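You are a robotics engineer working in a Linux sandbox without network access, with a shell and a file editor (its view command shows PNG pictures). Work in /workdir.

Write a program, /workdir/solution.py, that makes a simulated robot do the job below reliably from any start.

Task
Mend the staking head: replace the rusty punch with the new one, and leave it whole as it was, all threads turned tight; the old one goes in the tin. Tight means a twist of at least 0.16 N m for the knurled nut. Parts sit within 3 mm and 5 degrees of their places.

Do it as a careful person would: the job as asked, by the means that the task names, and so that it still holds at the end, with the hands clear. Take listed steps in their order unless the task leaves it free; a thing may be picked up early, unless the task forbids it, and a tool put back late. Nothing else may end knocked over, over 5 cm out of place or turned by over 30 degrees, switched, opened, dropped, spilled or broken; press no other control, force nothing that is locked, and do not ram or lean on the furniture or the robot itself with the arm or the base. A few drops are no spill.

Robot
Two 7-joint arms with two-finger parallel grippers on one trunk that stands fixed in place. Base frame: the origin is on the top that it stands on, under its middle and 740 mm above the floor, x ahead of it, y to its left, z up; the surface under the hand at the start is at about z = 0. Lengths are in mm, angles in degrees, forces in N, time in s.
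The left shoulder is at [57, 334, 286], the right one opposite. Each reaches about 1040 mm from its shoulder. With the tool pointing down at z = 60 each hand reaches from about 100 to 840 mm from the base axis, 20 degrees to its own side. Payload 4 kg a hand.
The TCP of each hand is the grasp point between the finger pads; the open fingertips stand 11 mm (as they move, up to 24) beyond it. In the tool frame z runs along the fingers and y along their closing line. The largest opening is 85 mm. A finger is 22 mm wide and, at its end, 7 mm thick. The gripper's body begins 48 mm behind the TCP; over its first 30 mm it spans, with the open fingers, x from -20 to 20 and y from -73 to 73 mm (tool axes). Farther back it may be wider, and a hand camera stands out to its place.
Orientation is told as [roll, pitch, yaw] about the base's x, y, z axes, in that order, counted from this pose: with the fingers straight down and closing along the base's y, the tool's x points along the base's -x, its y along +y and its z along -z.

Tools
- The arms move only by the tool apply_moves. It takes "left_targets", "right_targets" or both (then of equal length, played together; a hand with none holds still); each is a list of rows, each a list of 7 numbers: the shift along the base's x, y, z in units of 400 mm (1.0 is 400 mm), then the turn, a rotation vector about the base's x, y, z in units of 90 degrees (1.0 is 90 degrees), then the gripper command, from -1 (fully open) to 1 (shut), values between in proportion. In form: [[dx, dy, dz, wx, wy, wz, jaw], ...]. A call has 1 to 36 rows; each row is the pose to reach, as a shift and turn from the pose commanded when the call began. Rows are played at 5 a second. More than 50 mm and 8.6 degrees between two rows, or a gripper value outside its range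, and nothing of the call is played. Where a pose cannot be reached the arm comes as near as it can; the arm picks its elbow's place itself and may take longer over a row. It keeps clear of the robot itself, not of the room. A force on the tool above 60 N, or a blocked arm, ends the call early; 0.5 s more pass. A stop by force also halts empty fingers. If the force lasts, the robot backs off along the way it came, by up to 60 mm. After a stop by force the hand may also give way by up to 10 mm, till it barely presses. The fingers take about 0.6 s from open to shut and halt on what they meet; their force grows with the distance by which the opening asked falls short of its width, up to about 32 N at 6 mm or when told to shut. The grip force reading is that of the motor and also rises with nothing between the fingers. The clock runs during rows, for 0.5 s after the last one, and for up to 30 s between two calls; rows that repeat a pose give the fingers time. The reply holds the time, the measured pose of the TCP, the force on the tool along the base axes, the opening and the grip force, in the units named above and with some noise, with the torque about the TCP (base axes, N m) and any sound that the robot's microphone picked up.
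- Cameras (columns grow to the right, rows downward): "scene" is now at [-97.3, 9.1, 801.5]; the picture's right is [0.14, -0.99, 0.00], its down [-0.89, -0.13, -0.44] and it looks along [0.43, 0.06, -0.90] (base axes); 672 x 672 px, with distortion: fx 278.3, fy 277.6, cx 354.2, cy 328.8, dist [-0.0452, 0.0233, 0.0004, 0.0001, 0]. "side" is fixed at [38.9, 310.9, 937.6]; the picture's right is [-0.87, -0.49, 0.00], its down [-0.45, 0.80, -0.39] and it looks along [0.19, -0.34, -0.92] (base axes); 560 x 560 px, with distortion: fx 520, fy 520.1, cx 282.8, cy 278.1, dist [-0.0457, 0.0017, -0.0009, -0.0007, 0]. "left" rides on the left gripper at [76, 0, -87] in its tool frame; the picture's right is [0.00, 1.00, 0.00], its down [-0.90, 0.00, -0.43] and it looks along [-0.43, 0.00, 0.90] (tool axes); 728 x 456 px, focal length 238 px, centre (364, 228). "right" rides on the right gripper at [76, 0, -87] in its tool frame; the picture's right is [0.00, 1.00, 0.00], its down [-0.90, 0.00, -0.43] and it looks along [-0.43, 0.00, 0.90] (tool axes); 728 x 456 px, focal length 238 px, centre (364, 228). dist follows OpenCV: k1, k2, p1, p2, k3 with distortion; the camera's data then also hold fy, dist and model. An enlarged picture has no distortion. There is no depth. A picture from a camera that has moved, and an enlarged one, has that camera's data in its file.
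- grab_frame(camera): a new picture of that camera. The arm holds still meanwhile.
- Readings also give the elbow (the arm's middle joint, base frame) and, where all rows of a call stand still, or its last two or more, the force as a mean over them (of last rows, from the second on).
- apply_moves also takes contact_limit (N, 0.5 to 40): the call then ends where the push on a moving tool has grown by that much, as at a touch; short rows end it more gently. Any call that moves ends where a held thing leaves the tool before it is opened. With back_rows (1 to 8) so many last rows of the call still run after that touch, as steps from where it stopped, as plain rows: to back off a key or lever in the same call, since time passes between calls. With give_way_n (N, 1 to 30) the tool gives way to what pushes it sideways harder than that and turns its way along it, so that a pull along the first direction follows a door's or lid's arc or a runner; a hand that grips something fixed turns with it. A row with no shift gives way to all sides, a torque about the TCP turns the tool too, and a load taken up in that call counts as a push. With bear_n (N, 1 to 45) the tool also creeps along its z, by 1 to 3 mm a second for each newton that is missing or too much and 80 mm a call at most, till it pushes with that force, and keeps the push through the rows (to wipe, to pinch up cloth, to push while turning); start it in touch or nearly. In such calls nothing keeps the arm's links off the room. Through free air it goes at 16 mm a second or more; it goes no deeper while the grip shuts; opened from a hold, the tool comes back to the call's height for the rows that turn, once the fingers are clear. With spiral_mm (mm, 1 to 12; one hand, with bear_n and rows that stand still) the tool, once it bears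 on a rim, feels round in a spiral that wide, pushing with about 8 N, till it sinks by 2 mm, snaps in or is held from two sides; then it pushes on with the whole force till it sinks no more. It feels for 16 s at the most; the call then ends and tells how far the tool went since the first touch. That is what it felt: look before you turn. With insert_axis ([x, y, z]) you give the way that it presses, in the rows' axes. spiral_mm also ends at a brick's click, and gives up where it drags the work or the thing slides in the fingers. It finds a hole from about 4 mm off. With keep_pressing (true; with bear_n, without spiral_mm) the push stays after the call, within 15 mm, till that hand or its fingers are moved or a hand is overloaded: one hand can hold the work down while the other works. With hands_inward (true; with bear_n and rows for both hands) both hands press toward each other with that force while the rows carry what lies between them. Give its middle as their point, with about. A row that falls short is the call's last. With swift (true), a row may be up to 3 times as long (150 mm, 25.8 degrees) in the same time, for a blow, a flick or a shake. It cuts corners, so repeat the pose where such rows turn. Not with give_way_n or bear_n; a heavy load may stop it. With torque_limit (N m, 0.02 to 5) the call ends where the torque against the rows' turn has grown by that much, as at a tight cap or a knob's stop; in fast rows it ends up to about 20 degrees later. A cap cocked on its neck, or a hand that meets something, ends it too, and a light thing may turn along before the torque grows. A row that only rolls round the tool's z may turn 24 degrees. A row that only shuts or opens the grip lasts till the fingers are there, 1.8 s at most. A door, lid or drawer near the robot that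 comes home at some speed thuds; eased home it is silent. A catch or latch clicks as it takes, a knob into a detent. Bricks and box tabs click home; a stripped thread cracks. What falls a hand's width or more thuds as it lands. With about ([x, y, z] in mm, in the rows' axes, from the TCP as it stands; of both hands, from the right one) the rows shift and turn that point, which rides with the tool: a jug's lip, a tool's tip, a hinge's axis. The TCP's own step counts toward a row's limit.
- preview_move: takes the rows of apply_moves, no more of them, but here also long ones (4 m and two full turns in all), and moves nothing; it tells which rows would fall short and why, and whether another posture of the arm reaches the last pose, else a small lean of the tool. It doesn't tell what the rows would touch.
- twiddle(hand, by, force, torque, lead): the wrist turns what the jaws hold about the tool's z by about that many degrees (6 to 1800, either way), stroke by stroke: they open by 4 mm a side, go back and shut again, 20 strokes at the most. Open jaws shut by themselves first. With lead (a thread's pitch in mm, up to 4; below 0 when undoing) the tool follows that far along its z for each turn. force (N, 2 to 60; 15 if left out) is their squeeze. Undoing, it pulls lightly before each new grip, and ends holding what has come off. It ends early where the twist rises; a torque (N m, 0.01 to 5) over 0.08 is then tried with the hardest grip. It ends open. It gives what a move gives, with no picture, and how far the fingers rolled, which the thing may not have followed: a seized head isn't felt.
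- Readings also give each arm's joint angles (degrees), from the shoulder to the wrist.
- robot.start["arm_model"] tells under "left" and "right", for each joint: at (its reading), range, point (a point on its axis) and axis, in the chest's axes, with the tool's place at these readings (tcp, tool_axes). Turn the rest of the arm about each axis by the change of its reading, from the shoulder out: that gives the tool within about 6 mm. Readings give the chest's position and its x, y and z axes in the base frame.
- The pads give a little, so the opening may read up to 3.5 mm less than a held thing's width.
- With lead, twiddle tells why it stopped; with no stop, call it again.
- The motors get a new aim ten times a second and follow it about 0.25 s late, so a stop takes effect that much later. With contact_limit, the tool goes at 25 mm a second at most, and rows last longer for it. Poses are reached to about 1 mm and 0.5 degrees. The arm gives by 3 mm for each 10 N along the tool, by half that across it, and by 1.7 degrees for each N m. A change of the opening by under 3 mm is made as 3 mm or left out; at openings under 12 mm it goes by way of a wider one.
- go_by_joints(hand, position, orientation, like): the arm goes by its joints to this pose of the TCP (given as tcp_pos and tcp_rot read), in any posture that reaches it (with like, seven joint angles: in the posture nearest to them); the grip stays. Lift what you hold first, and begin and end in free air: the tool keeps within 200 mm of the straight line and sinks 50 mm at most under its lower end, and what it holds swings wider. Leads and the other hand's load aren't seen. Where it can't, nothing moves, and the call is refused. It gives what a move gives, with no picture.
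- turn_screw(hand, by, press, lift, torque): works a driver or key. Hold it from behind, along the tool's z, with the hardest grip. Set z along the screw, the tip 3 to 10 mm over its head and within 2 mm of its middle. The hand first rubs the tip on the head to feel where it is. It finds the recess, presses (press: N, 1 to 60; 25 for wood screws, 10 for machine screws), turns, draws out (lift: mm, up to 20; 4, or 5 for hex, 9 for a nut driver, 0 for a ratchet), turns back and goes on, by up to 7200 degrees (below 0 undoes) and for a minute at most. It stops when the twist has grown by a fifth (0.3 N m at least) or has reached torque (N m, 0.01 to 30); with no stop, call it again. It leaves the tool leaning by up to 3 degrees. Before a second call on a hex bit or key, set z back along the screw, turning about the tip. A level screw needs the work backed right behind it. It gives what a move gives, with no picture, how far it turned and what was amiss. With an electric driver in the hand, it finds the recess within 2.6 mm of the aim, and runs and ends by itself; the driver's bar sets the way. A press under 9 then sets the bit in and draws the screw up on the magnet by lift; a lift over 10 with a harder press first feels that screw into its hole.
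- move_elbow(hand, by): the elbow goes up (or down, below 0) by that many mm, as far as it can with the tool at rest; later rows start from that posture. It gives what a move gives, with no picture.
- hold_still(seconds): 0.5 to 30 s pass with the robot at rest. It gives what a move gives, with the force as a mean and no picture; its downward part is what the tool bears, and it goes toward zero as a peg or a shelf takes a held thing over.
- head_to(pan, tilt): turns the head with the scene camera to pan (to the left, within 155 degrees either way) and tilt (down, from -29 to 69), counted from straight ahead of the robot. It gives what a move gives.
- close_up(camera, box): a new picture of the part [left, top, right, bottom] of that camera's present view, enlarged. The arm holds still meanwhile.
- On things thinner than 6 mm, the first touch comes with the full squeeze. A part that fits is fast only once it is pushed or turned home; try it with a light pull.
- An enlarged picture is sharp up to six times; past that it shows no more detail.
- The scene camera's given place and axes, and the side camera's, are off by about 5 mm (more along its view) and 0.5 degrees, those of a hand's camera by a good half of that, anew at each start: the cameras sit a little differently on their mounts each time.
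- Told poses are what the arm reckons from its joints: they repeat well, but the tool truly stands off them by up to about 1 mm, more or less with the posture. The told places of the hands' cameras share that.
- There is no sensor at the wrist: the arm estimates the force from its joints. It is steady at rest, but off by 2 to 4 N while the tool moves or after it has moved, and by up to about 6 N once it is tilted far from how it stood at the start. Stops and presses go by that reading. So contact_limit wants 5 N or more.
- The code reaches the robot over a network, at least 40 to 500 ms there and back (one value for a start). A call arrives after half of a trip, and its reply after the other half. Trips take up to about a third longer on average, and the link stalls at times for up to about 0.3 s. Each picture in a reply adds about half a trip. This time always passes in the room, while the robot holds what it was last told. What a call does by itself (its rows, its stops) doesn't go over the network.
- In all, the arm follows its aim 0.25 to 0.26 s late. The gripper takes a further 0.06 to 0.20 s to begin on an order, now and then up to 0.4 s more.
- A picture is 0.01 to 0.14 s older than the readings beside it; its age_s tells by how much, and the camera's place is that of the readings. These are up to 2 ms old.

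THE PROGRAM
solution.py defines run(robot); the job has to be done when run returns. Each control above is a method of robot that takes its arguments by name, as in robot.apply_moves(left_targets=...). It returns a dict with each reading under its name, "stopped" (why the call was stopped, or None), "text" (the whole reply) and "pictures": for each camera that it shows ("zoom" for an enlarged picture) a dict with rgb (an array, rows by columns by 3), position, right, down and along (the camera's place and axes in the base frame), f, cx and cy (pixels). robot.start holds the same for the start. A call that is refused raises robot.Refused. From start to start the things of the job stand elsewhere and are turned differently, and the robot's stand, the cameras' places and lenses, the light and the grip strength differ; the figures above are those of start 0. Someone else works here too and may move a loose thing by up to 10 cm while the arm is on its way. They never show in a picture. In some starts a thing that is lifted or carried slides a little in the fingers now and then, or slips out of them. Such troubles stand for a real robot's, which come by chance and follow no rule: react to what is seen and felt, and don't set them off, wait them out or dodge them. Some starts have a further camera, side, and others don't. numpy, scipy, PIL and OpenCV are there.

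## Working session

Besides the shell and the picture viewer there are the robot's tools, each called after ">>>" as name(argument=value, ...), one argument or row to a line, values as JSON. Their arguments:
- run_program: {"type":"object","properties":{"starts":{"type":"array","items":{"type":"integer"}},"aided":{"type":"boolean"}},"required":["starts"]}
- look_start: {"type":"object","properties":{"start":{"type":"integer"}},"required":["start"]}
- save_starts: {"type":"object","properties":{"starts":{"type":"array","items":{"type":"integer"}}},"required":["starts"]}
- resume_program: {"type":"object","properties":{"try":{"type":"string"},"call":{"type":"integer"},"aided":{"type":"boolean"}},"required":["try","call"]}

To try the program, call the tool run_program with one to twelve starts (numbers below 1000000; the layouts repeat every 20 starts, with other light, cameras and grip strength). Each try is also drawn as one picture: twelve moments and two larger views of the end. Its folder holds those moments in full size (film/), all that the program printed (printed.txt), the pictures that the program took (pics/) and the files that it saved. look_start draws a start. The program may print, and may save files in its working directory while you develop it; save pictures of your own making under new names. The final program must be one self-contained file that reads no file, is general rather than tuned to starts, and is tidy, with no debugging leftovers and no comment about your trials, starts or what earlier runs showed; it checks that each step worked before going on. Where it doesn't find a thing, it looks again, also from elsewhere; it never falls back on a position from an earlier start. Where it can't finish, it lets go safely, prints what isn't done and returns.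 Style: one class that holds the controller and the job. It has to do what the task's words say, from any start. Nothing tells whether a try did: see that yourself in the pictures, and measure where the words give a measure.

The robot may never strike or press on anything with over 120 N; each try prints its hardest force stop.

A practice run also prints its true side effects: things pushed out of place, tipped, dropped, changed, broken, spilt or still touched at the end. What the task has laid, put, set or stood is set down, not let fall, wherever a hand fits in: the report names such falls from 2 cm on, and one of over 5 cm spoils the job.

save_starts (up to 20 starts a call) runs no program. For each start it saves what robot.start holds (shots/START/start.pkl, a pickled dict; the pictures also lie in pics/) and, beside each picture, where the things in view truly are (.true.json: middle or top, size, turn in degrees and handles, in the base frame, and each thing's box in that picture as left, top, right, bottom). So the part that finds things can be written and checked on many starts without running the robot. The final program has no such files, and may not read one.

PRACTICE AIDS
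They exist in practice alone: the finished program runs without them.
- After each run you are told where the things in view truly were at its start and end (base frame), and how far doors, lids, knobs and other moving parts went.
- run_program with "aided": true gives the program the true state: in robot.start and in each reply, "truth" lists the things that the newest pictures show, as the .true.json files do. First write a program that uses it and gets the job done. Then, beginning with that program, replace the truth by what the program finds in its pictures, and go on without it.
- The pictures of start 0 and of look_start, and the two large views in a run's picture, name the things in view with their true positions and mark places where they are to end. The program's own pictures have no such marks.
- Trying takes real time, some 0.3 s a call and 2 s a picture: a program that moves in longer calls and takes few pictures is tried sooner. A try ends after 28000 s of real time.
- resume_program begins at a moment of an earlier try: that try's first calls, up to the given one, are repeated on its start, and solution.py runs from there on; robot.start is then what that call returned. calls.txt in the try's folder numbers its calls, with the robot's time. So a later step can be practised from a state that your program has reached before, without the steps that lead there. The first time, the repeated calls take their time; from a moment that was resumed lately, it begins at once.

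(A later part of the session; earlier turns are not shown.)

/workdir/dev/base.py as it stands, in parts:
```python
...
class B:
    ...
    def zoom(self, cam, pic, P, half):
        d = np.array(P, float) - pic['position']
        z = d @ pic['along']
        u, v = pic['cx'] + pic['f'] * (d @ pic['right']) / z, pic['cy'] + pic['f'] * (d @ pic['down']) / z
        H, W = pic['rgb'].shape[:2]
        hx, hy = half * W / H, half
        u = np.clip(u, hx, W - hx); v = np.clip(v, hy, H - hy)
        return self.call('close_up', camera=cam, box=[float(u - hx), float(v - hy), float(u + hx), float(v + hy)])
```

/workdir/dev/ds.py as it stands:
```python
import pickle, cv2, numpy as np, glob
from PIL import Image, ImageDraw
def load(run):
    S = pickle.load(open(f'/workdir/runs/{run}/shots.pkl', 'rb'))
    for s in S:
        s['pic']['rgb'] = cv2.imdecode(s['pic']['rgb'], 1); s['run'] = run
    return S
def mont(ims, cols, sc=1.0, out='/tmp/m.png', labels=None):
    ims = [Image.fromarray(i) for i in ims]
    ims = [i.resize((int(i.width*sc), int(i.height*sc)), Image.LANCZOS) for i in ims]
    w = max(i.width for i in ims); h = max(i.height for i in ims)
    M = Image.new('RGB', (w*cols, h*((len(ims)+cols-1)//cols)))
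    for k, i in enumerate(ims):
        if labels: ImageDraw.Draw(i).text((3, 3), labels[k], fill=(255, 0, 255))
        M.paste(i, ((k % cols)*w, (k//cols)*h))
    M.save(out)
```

View /tmp/m.png

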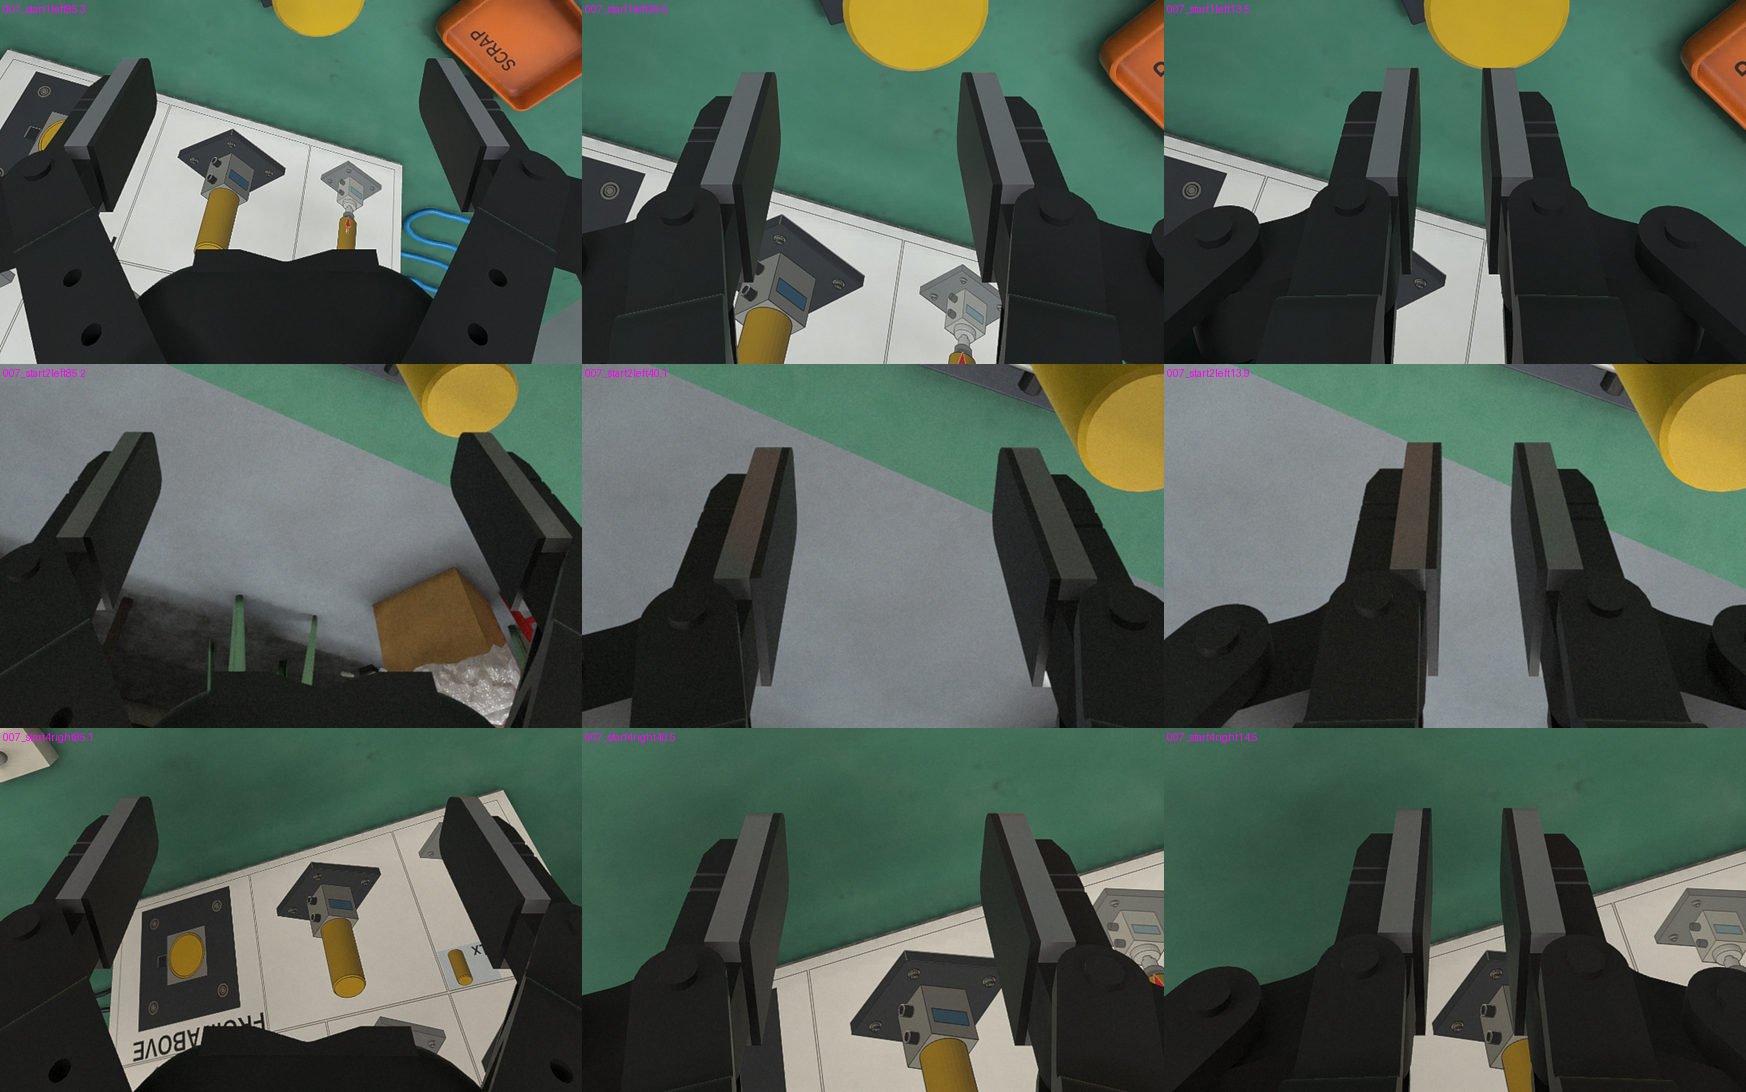

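View /tmp/m2.png

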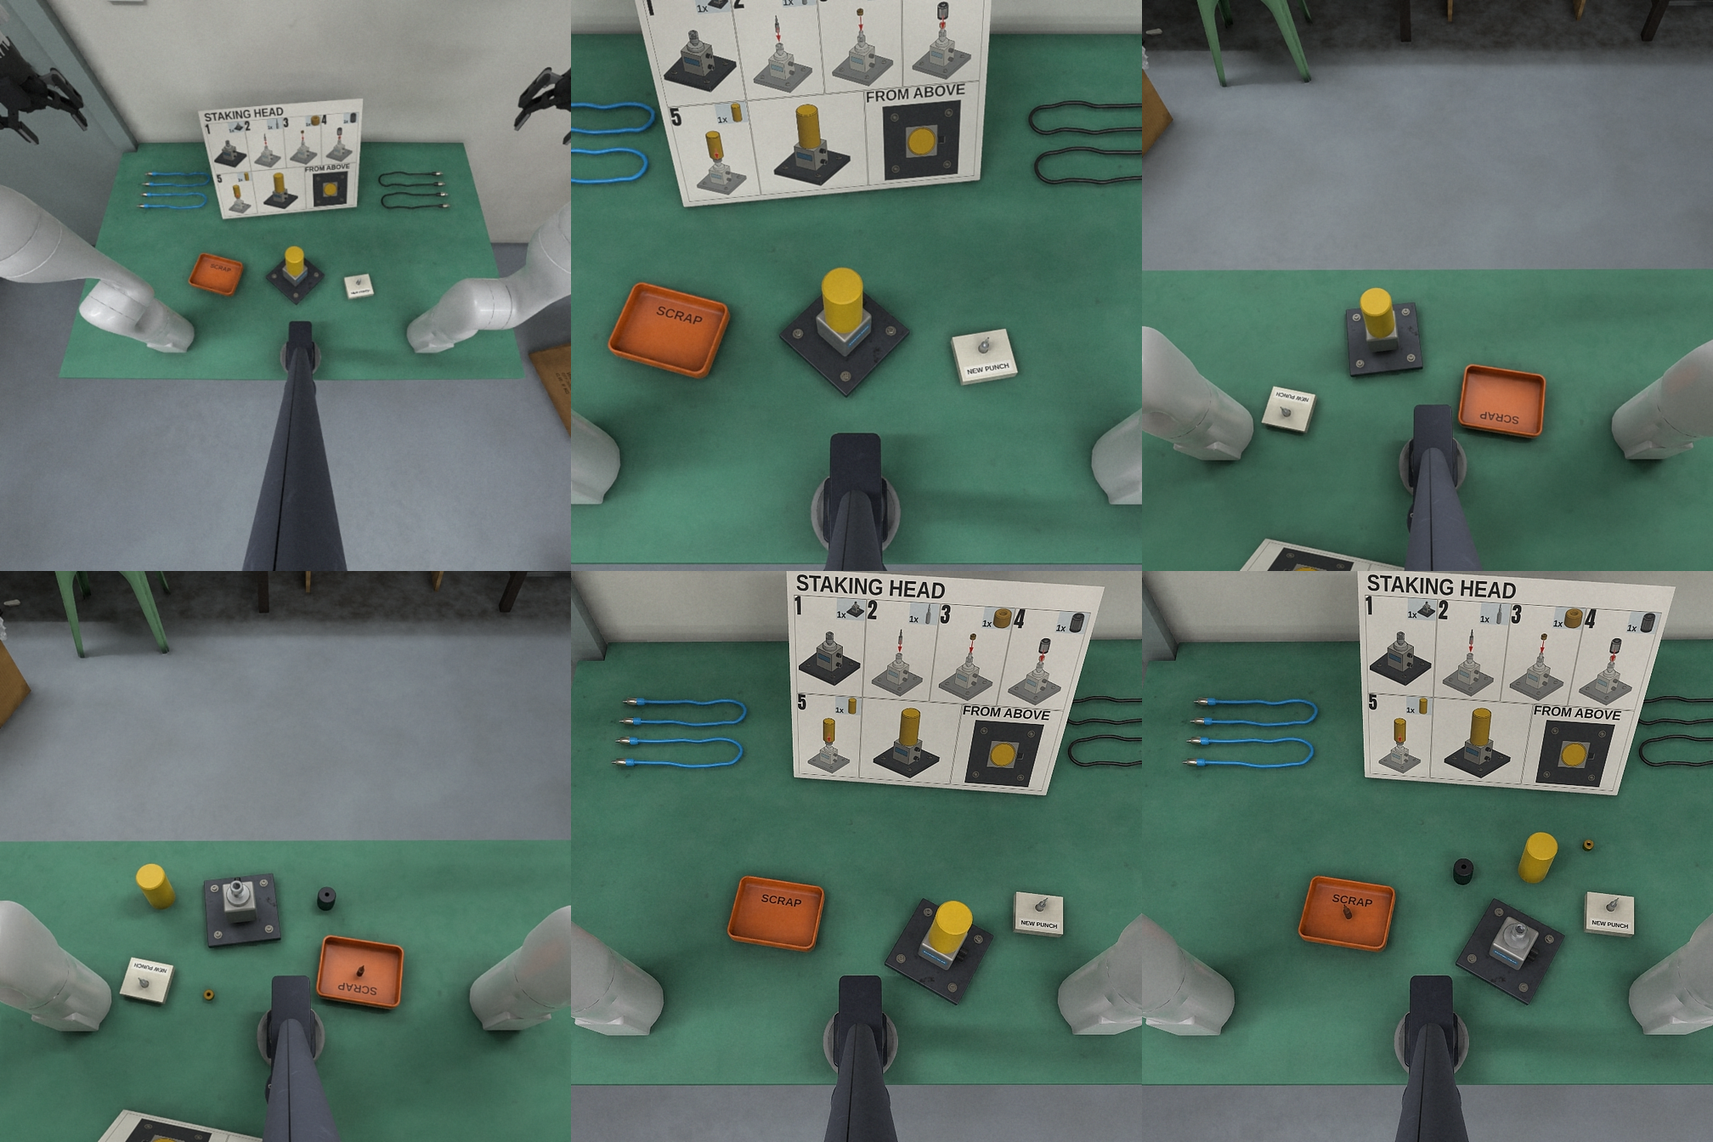

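```bash
cd /workdir/dev; cat > vis.py <<'EOF'
import numpy as np, cv2
from types import SimpleNamespace as NS
from scipy.spatial.transform import Rotation as Rot
from scipy.ndimage import map_coordinates

CAM_AT = np.array([76.25, 0.0, -86.65])
CAM_AXES = np.array([[0, 1, 0], [-0.9026, 0, -0.4305], [-0.4305, 0, 0.9026]])
BINS = 12
PAD = dict(half=11.0, length=37.5, rubber=1.6, thick=7.0, corner=5.0, tip=24.2)

def make_view(pic, mount=None, width=None):
    axes = np.array([pic['right'], pic['down'], pic['along']], float)
    v = NS(rgb=pic['rgb'], f=pic['f'], cx=pic['cx'], cy=pic['cy'], eye=np.array(pic['position'], float), axes=axes, tool=None, width=width, near=None)
    if mount is not None:
        R = Rot.from_matrix(axes.T @ CAM_AXES).as_matrix()
        v.tool = (v.eye - R @ CAM_AT, R)
        v.eye, v.axes = v.tool[0] + R @ mount[0], mount[1] @ R.T
    return v

def project(v, P):
    c = (P - v.eye) @ v.axes.T
    return c[..., :2] / c[..., 2:] * v.f + (v.cx - 0.5, v.cy - 0.5)

def prepare(v):
    if v.near is not None: return
    img = cv2.GaussianBlur(np.sqrt(v.rgb.astype(np.float32) + 6), (0, 0), 1.2)
    v.gx, v.gy = cv2.Sobel(img, cv2.CV_32F, 1, 0) / 8, cv2.Sobel(img, cv2.CV_32F, 0, 1) / 8
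    v.noise = max(float(np.median(np.hypot(v.gx, v.gy).max(2))), 0.012)
    k = 100 / v.noise
    edge = cv2.Canny(np.int16(np.clip(v.gx * k, -2e4, 2e4)), np.int16(np.clip(v.gy * k, -2e4, 2e4)), 250, 450, L2gradient=True) > 0
    angle = np.arctan2(2 * (v.gx * v.gy).sum(2), (v.gx ** 2 - v.gy ** 2).sum(2)) / 2 / np.pi * BINS
    v.edge = edge
    v.near = np.stack([cv2.distanceTransform(np.uint8(~(edge & (np.abs((angle - b + BINS / 2) % BINS - BINS / 2) < 1.1))), cv2.DIST_L2, 3) for b in range(BINS)])

def normals(v, P, T):
    uv = project(v, P)
    t = project(v, P + 0.05 * T) - uv
    n = np.stack([-t[:, 1], t[:, 0]], 1)
    return uv, n / (np.linalg.norm(n, axis=1, keepdims=True) + 1e-12)

def agreement(v, P, T, shifts, tol):
    _, n = normals(v, P, T)
    b = np.round(np.arctan2(n[:, 1], n[:, 0]) / np.pi * BINS).astype(int) % BINS
    uv = np.round(project(v, P[None] + shifts[:, None])).astype(int)
    H, W = v.rgb.shape[:2]
    inside = (uv[..., 0] >= 0) & (uv[..., 0] < W) & (uv[..., 1] >= 0) & (uv[..., 1] < H)
    d = v.near[b[None], uv[..., 1].clip(0, H - 1), uv[..., 0].clip(0, W - 1)]
    return (inside * np.exp(-0.5 * (d / tol) ** 2)).mean(1)

def offsets(v, P, T, reach):
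    uv, n = normals(v, P, T)
    d = np.arange(-reach - 1, reach + 1.01, 0.5)
    at = (uv[:, None] + d[None, :, None] * n[:, None]).astype(np.float32)
    gx, gy = (cv2.remap(g, at[..., 0], at[..., 1], cv2.INTER_CUBIC) for g in (v.gx, v.gy))
    across = np.linalg.norm(gx * n[:, None, :1] + gy * n[:, None, 1:], axis=2)
    along = np.linalg.norm(gy * n[:, None, :1] - gx * n[:, None, 1:], axis=2)
    a, m, c = across[:, :-2], across[:, 1:-1], across[:, 2:]
    merit = ((m >= a) & (m > c) & (m > 2 * along[:, 1:-1])) * m ** 2 / (m ** 2 + (6 * v.noise) ** 2) * np.exp(-0.5 * (d[1:-1] / reach) ** 2)
    k = merit.argmax(1); i = np.arange(len(k))
    a, m, c = a[i, k], m[i, k], c[i, k]
    return n, d[1:-1][k] + 0.25 * (a - c) / np.minimum(a - 2 * m + c, -1e-9) * (merit[i, k] > 0), merit[i, k]

def jacobian(v, P, n, origin):
    c = (P - v.eye) @ v.axes.T
    g = np.c_[n, -(n * c[:, :2]).sum(1) / c[:, 2]] * (v.f / c[:, 2:]) @ v.axes
    return np.c_[g, np.cross(P - origin, g)]

def refine(views, edges, pose, basis, prior=None):
    """Gauss-Newton on edge offsets; rows of basis: motions (mm, rad) of one sigma"""
    x = np.zeros(len(basis)) if prior is None else prior
    for reach in (6, 4, 3, 2, 2, 2):
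        A, b = np.eye(len(basis)), -x
        for v in views:
            P, T = edges(v, pose)
            if len(P) < 5: continue
            n, d, w = offsets(v, P, T, reach)
            J = jacobian(v, P, n, pose[0]) @ basis.T
            w = w / (1 + (2 * d / reach) ** 2) / 4
            A = A + (J.T * w) @ J; b = b + (J.T * w) @ d
        step = np.linalg.solve(A, b)
        x = x + step
        m = step @ basis
        pose = (pose[0] + m[:3], Rot.from_rotvec(m[3:]).as_matrix() @ pose[1])
    return pose

def tip(w, pad=PAD):
    return pad['tip'] - 57.5 + np.sqrt(57.5 ** 2 - (w / 2 - 5.6) ** 2)

def pad_edges(w, pad=PAD, label=False):
    z1 = tip(w, pad); z0 = z1 - pad['length']; h = pad['half']; rc = pad['corner']
    P, T, L = [], [], []
    def line(a, b, n, name):
        a, b = np.array(a, float), np.array(b, float)
        P.append(a + np.linspace(0, 1, n)[:, None] * (b - a)); T.append(np.tile((b - a) / np.linalg.norm(b - a), (n, 1))); L.extend([name] * n)
    for s in (-1, 1):
        y = s * w / 2
        line((h, y + s * pad['rubber'], z0 + 1), (h, y + s * pad['rubber'], z1 - rc), 24, 'rub')
        line((h, y + s * pad['thick'], z0 + 1), (h, y + s * pad['thick'], z1 - rc), 24, 'out')
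        line((-h, y, z0 + 1), (-h, y, z1 - rc), 24, 'far')
        line((h, y + s * (pad['rubber'] + 0.7), z0), (h, y + s * (pad['thick'] - 0.7), z0), 8, 'bot')
        e = np.array([CAM_AT[0] - (h - rc), CAM_AT[2] - (z1 - rc)])
        a = np.arctan2(e[1], e[0]) + np.arccos(rc / np.linalg.norm(e))
        x, z = h - rc + rc * np.cos(a), z1 - rc + rc * np.sin(a)
        line((x, y + s * 0.7, z), (x, y + s * (pad['thick'] - 0.7), z), 12, 'tip')
        a = np.radians(np.linspace(10, 80, 8))
        P.append(np.c_[-h + rc - rc * np.cos(a), np.full(8, y), z1 - rc + rc * np.sin(a)]); T.append(np.c_[np.sin(a), np.zeros(8), np.cos(a)]); L.extend(['arc'] * 8)
        line((-h + rc, y, z1), (h - rc, y, z1), 8, 'end')
    return (np.vstack(P), np.vstack(T), np.array(L)) if label else (np.vstack(P), np.vstack(T))

def grid(axes, reach, n):
    g = np.stack(np.meshgrid(*[np.linspace(-reach, reach, n)] * len(axes)), -1).reshape(-1, len(axes))
    return g @ np.array(axes, float)

def calibrate(pics, pad=PAD):
    views = []
    for pic, w in pics:
        v = make_view(pic, width=w); v.eye, v.axes = CAM_AT, CAM_AXES; prepare(v); views.append(v)
    def edges(v, pose):
        P, T = pad_edges(v.width, pad)
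        return pose[0] + (P - CAM_AT) @ pose[1].T, T @ pose[1].T
    pose = (CAM_AT.copy(), np.eye(3))
    for reach, n in ((10, 17), (1.5, 7)):
        sh = grid(np.eye(3), reach, n)
        s = sum(agreement(v, *edges(v, pose), sh, max(2, reach / n * v.f / 100)) for v in views)
        pose = (pose[0] + sh[s.argmax()], pose[1])
    pose = refine(views, edges, pose, np.diag([3, 3, 3, .006, .006, .006]))
    q = np.mean([agreement(v, *edges(v, pose), np.zeros((1, 3)), 1.5)[0] for v in views])
    mount = (CAM_AT + (CAM_AT - pose[0]) @ pose[1], CAM_AXES @ pose[1])
    return mount, q, views, pose, edges

def overlay(v, P, scale=1):
    im = cv2.resize(np.uint8(255 * (v.rgb / 255.) ** 0.7), None, fx=scale, fy=scale, interpolation=cv2.INTER_CUBIC)
    for u in (project(v, P) + 0.5) * scale - 0.5:
        cv2.circle(im, (int(round(u[0] * 16)), int(round(u[1] * 16))), 12, (255, 0, 0), -1, cv2.LINE_AA, 4)
    return im
EOF
cat > t1.py <<'EOF'
from ds import *; from vis import *
import time
S=[s for r in ('007_start1','007_start2','007_start4') for s in load(r)]
o=[]
for s in S:
    if s['cam']!='scene':
        v=make_view(s['pic'],(CAM_AT,CAM_AXES)); o.append(v.tool[1].T@(np.array(s['pic']['position'])-s['pos']))
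        R=Rot.from_euler('xyz',s['rot'],degrees=True).as_matrix()@np.diag([-1,1,-1]); o[-1]=np.r_[o[-1],Rot.from_matrix(R.T@v.tool[1]).as_rotvec(degrees=True)]
print(np.mean(o,0),np.std(o,0))
C=[s for s in S if s['tag']=='cal']
ims=[]
for k in range(0,len(C),3):
    t=time.time()
    m,q,views,pose,edges=calibrate([(s['pic'],s['w']) for s in C[k:k+3]])
    print(np.round(m[0]-CAM_AT,2),np.round(Rot.from_matrix(pose[1]).as_rotvec(degrees=True),2),round(q,2),[round(v.noise,3) for v in views],round(time.time()-t,2))
    if k in (0,6):
        ims+=[overlay(v,edges(v,pose)[0]) for v in views[:2]]
        ims+=[np.uint8(np.dstack([v.edge]*3)*255) for v in views[1:2]]
mont(ims,3,0.9)
EOF
python3 t1.py
```

```text
[ 7.64078621e+01 -8.84669189e-02 -8.69895391e+01  6.83410121e-04
  1.02583489e-02 -1.63036731e-02] [0.28131493 0.2705688  0.44638647 0.08101705 0.08131365 0.05157236]
[ 2.22  0.66 -4.53] [0.08 0.09 0.1 ] 0.83 [0.025, 0.023, 0.023] 0.76
[ 3.5  -0.9  -5.49] [-0.08 -0.07 -0.06] 0.82 [0.054, 0.05, 0.052] 0.68
[-2.65 -4.52  6.32] [-0.03 -0.2   0.07] 0.8 [0.051, 0.042, 0.044] 0.59
[ 0.3  -3.71  1.27] [0.01 0.24 0.01] 0.84 [0.029, 0.024, 0.026] 0.6
[ 0.74  0.38 -0.96] [-0.17 -0.27 -0.19] 0.82 [0.052, 0.047, 0.047] 0.64
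[ 0.22 -2.43  4.06] [-0.02  0.21  0.01] 0.8 [0.035, 0.031, 0.033] 0.66
```

View /tmp/m.png

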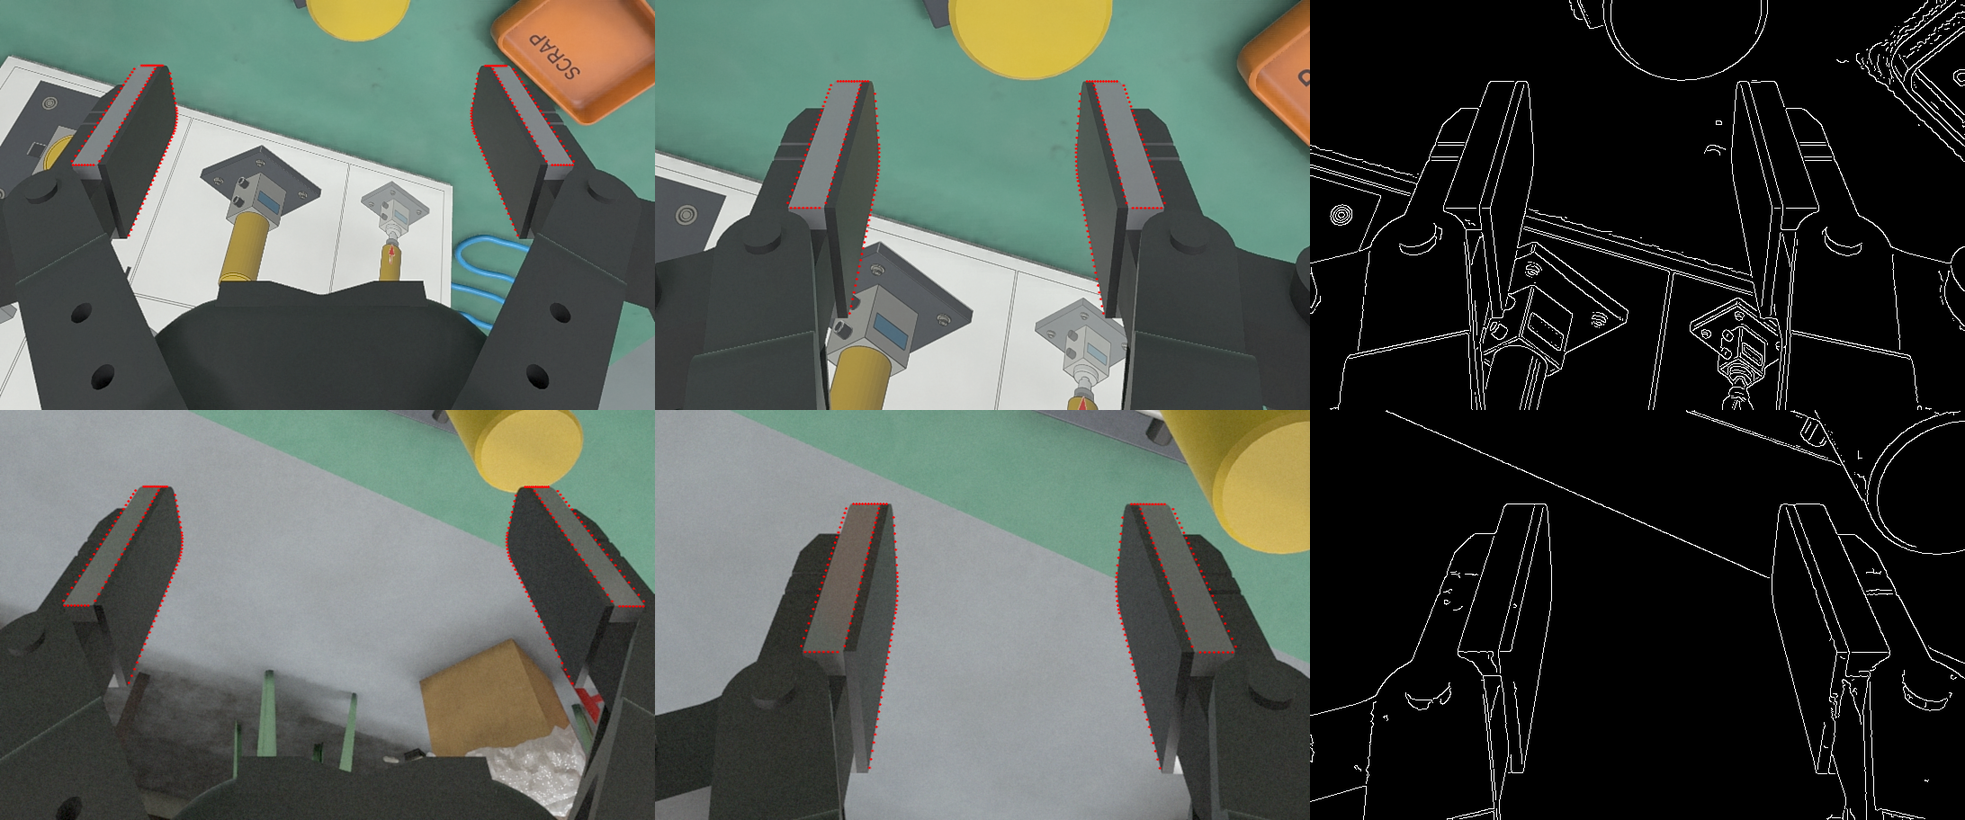

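```bash
cd /workdir/dev; sed -i 's/CAM_AT = np.array(\[76.25, 0.0, -86.65\])/CAM_AT = np.array([76.4, 0.0, -86.9])/' vis.py; cat > t2.py <<'EOF'
from ds import *; from vis import *
import vis
S=[s for r in ('007_start1','007_start2','007_start4') for s in load(r)]
C=[s for s in S if s['tag']=='cal']
pad=dict(PAD); pad['thick']=6.6
keys=['half','length','rubber','thick','corner']
sets=[calibrate([(s['pic'],s['w']) for s in C[k:k+3]],pad) for k in range(0,len(C),3)]
poses=[s[3] for s in sets]; dw=np.zeros(3); dz=np.zeros(3)
def E(v,pose,pad,j,dw,dz):
    p=dict(pad); p['tip']+=dz[j]
    P,T,L=pad_edges(v.width+dw[j],p,True)
    return pose[0]+(P-CAM_AT)@pose[1].T,T@pose[1].T,L
for it in range(8):
    rows=[];rhs=[];W=[];labs=[]
    N=6*len(sets)+len(keys)+6
    for i,s in enumerate(sets):
        for j,v in enumerate(s[2]):
            P,T,L=E(v,poses[i],pad,j,dw,dz); n,d,w=offsets(v,P,T,4 if it<3 else 2)
            J=np.zeros((len(P),N)); J[:,6*i:6*i+6]=jacobian(v,P,n,poses[i][0])
            u=project(v,P)
            for k,key in enumerate(keys):
                p=dict(pad); p[key]+=.01
                J[:,6*len(sets)+k]=((project(v,E(v,poses[i],p,j,dw,dz)[0])-u)*n).sum(1)/.01
            J[:,N-6+j]=((project(v,E(v,poses[i],pad,j,dw+.01,dz)[0])-u)*n).sum(1)/.01
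            J[:,N-3+j]=((project(v,E(v,poses[i],pad,j,dw,dz+.01)[0])-u)*n).sum(1)/.01
            rows.append(J);rhs.append(d);W.append(w/(1+d**2));labs+=[f'{j}{l}' for l in L]
    J=np.vstack(rows);d=np.concatenate(rhs);w=np.concatenate(W)
    pr=np.r_[np.tile([3,3,3,.005,.005,.005],len(sets)),[.01,5,5,5,5],[1,1,1],[1,1,.001]]
    x0=np.r_[np.concatenate([np.r_[p[0]-CAM_AT,Rot.from_matrix(p[1]).as_rotvec()] for p in poses]),np.zeros(5),dw,dz]
    st=np.linalg.solve((J.T*w)@J+np.diag(1/pr**2),(J.T*w)@d-x0/pr**2)
    for i in range(len(sets)): poses[i]=(poses[i][0]+st[6*i:6*i+3],Rot.from_rotvec(st[6*i+3:6*i+6]).as_matrix()@poses[i][1])
    for k,key in enumerate(keys): pad[key]+=st[6*len(sets)+k]
    dw+=st[-6:-3]; dz+=st[-3:]
    print({k:round(float(x),2) for k,x in pad.items()},dw.round(2),dz.round(2),np.sqrt((w*d*d).sum()/w.sum()).round(3))
for p in poses: print((CAM_AT-p[0]).round(2),Rot.from_matrix(p[1]).as_rotvec(degrees=True).round(2))
labs=np.array(labs)
for l in np.unique(labs): m=labs==l; print(l,np.sqrt(np.average(d[m]**2,weights=w[m])).round(2),w[m].mean().round(2),end='; ')
EOF
python3 t2.py
```

```text
{'half': 11.0, 'length': 37.63, 'rubber': 1.56, 'thick': 6.64, 'corner': 4.91, 'tip': 24.2} [0.56 0.33 0.2 ] [ 0.18  0.05 -0.  ] 0.414
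{'half': 11.0, 'length': 37.64, 'rubber': 1.55, 'thick': 6.64, 'corner': 4.92, 'tip': 24.2} [0.61 0.37 0.24] [ 0.2   0.06 -0.  ] 0.337
{'half': 11.0, 'length': 37.64, 'rubber': 1.54, 'thick': 6.64, 'corner': 4.93, 'tip': 24.2} [0.61 0.37 0.25] [ 0.2   0.06 -0.  ] 0.332
{'half': 11.01, 'length': 37.65, 'rubber': 1.54, 'thick': 6.64, 'corner': 4.93, 'tip': 24.2} [0.62 0.37 0.25] [ 0.21  0.06 -0.  ] 0.323
{'half': 11.01, 'length': 37.65, 'rubber': 1.54, 'thick': 6.64, 'corner': 4.93, 'tip': 24.2} [0.63 0.38 0.25] [ 0.21  0.06 -0.  ] 0.323
{'half': 11.01, 'length': 37.66, 'rubber': 1.54, 'thick': 6.64, 'corner': 4.93, 'tip': 24.2} [0.64 0.38 0.25] [ 0.21  0.06 -0.  ] 0.323
{'half': 11.01, 'length': 37.66, 'rubber': 1.54, 'thick': 6.64, 'corner': 4.93, 'tip': 24.2} [0.64 0.39 0.26] [ 0.21  0.06 -0.  ] 0.323
{'half': 11.01, 'length': 37.66, 'rubber': 1.54, 'thick': 6.64, 'corner': 4.93, 'tip': 24.2} [0.65 0.39 0.26] [ 0.21  0.06 -0.  ] 0.323
[ 2.47  0.65 -4.88] [0.08 0.1  0.11]
[ 3.74 -0.87 -5.8 ] [-0.09 -0.06 -0.07]
[-2.45 -4.53  5.99] [-0.04 -0.21  0.06]
[ 0.58 -3.76  0.88] [0.02 0.23 0.02]
[ 0.92  0.4  -1.38] [-0.18 -0.33 -0.2 ]
[ 0.32 -2.47  3.67] [-0.01  0.12  0.03]
0arc 0.26 0.9; 0bot 0.26 0.84; 0end 0.28 0.9; 0far 0.3 0.87; 0out 0.29 0.83; 0rub 0.25 0.91; 0tip 0.31 0.7; 1arc 0.3 0.87; 1bot 0.11 0.84; 1end 0.32 0.87; 1far 0.31 0.82; 1out 0.3 0.86; 1rub 0.35 0.85; 1tip 0.28 0.7; 2arc 0.4 0.81; 2bot 0.17 0.84; 2end 0.42 0.8; 2far 0.44 0.75; 2out 0.37 0.81; 2rub 0.38 0.84; 2tip 0.33 0.7; 
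```

```bash
cd /workdir/dev; sed -i 's/^PAD = .*/PAD = dict(half=10.95, length=37.45, rubber=1.62, thick=6.7, corner=4.9, tip=24.2)/; s/    z1 = tip(w, pad); z0/    z1 = tip(w, pad) + 0.002 * w; w = w + 0.15; z0/' vis.py; cat >> vis.py <<'EOF'

def rectify(v, origin, zs, half, ppm=12):
    u = np.cross([0, 0, 1.], v.eye - origin); u /= np.linalg.norm(u)
    a = np.arange(-half, half, 1 / ppm); z = np.arange(zs[1], zs[0], -1 / ppm)
    P = origin + a[None, :, None] * u + z[:, None, None] * np.array([0, 0, 1.])
    uv = project(v, P).astype(np.float32)
    im = cv2.remap(np.uint8(255 * (v.rgb / 255.) ** 0.6), uv[..., 0], uv[..., 1], cv2.INTER_CUBIC)
    for k in range(int(zs[0]) + 1, int(zs[1])):
        y = int((zs[1] - k) * ppm)
        cv2.line(im, (0, y), (25 if k % 5 else im.shape[1], y), (255, 0, 255), 1)
        if k % 5 == 0: cv2.putText(im, str(k), (28, y - 2), 0, 0.45, (255, 0, 0), 1)
    for k in range(-half + 1, half):
        x = int((k + half) * ppm)
        cv2.line(im, (x, 0), (x, 20 if k % 5 else im.shape[0]), (0, 255, 255), 1)
    return im
EOF
cat > t3.py <<'EOF'
from ds import *; from vis import *
import json
def pic(f):
    p=json.load(open(f+'.json')); p['rgb']=np.array(Image.open(f+'.png').convert('RGB')); return p
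R='/workdir/runs/'
m,q,*_=calibrate([(pic(R+'006_start0/pics/073_left'),85.2),(pic(R+'004_start0/pics/028_left'),85.2)])
print(m[0]-CAM_AT,q)
o=np.array([277,8,0.])
mont([rectify(make_view(pic(R+f),m),o,(60,146),22) for f in ('006_start0/pics/074_zoom','005_start0/pics/052_zoom','004_start0/pics/029_zoom')],3)
EOF
python3 t3.py
```

```text
[-1.35575823  1.28721768  2.40232005] 0.95157194
```

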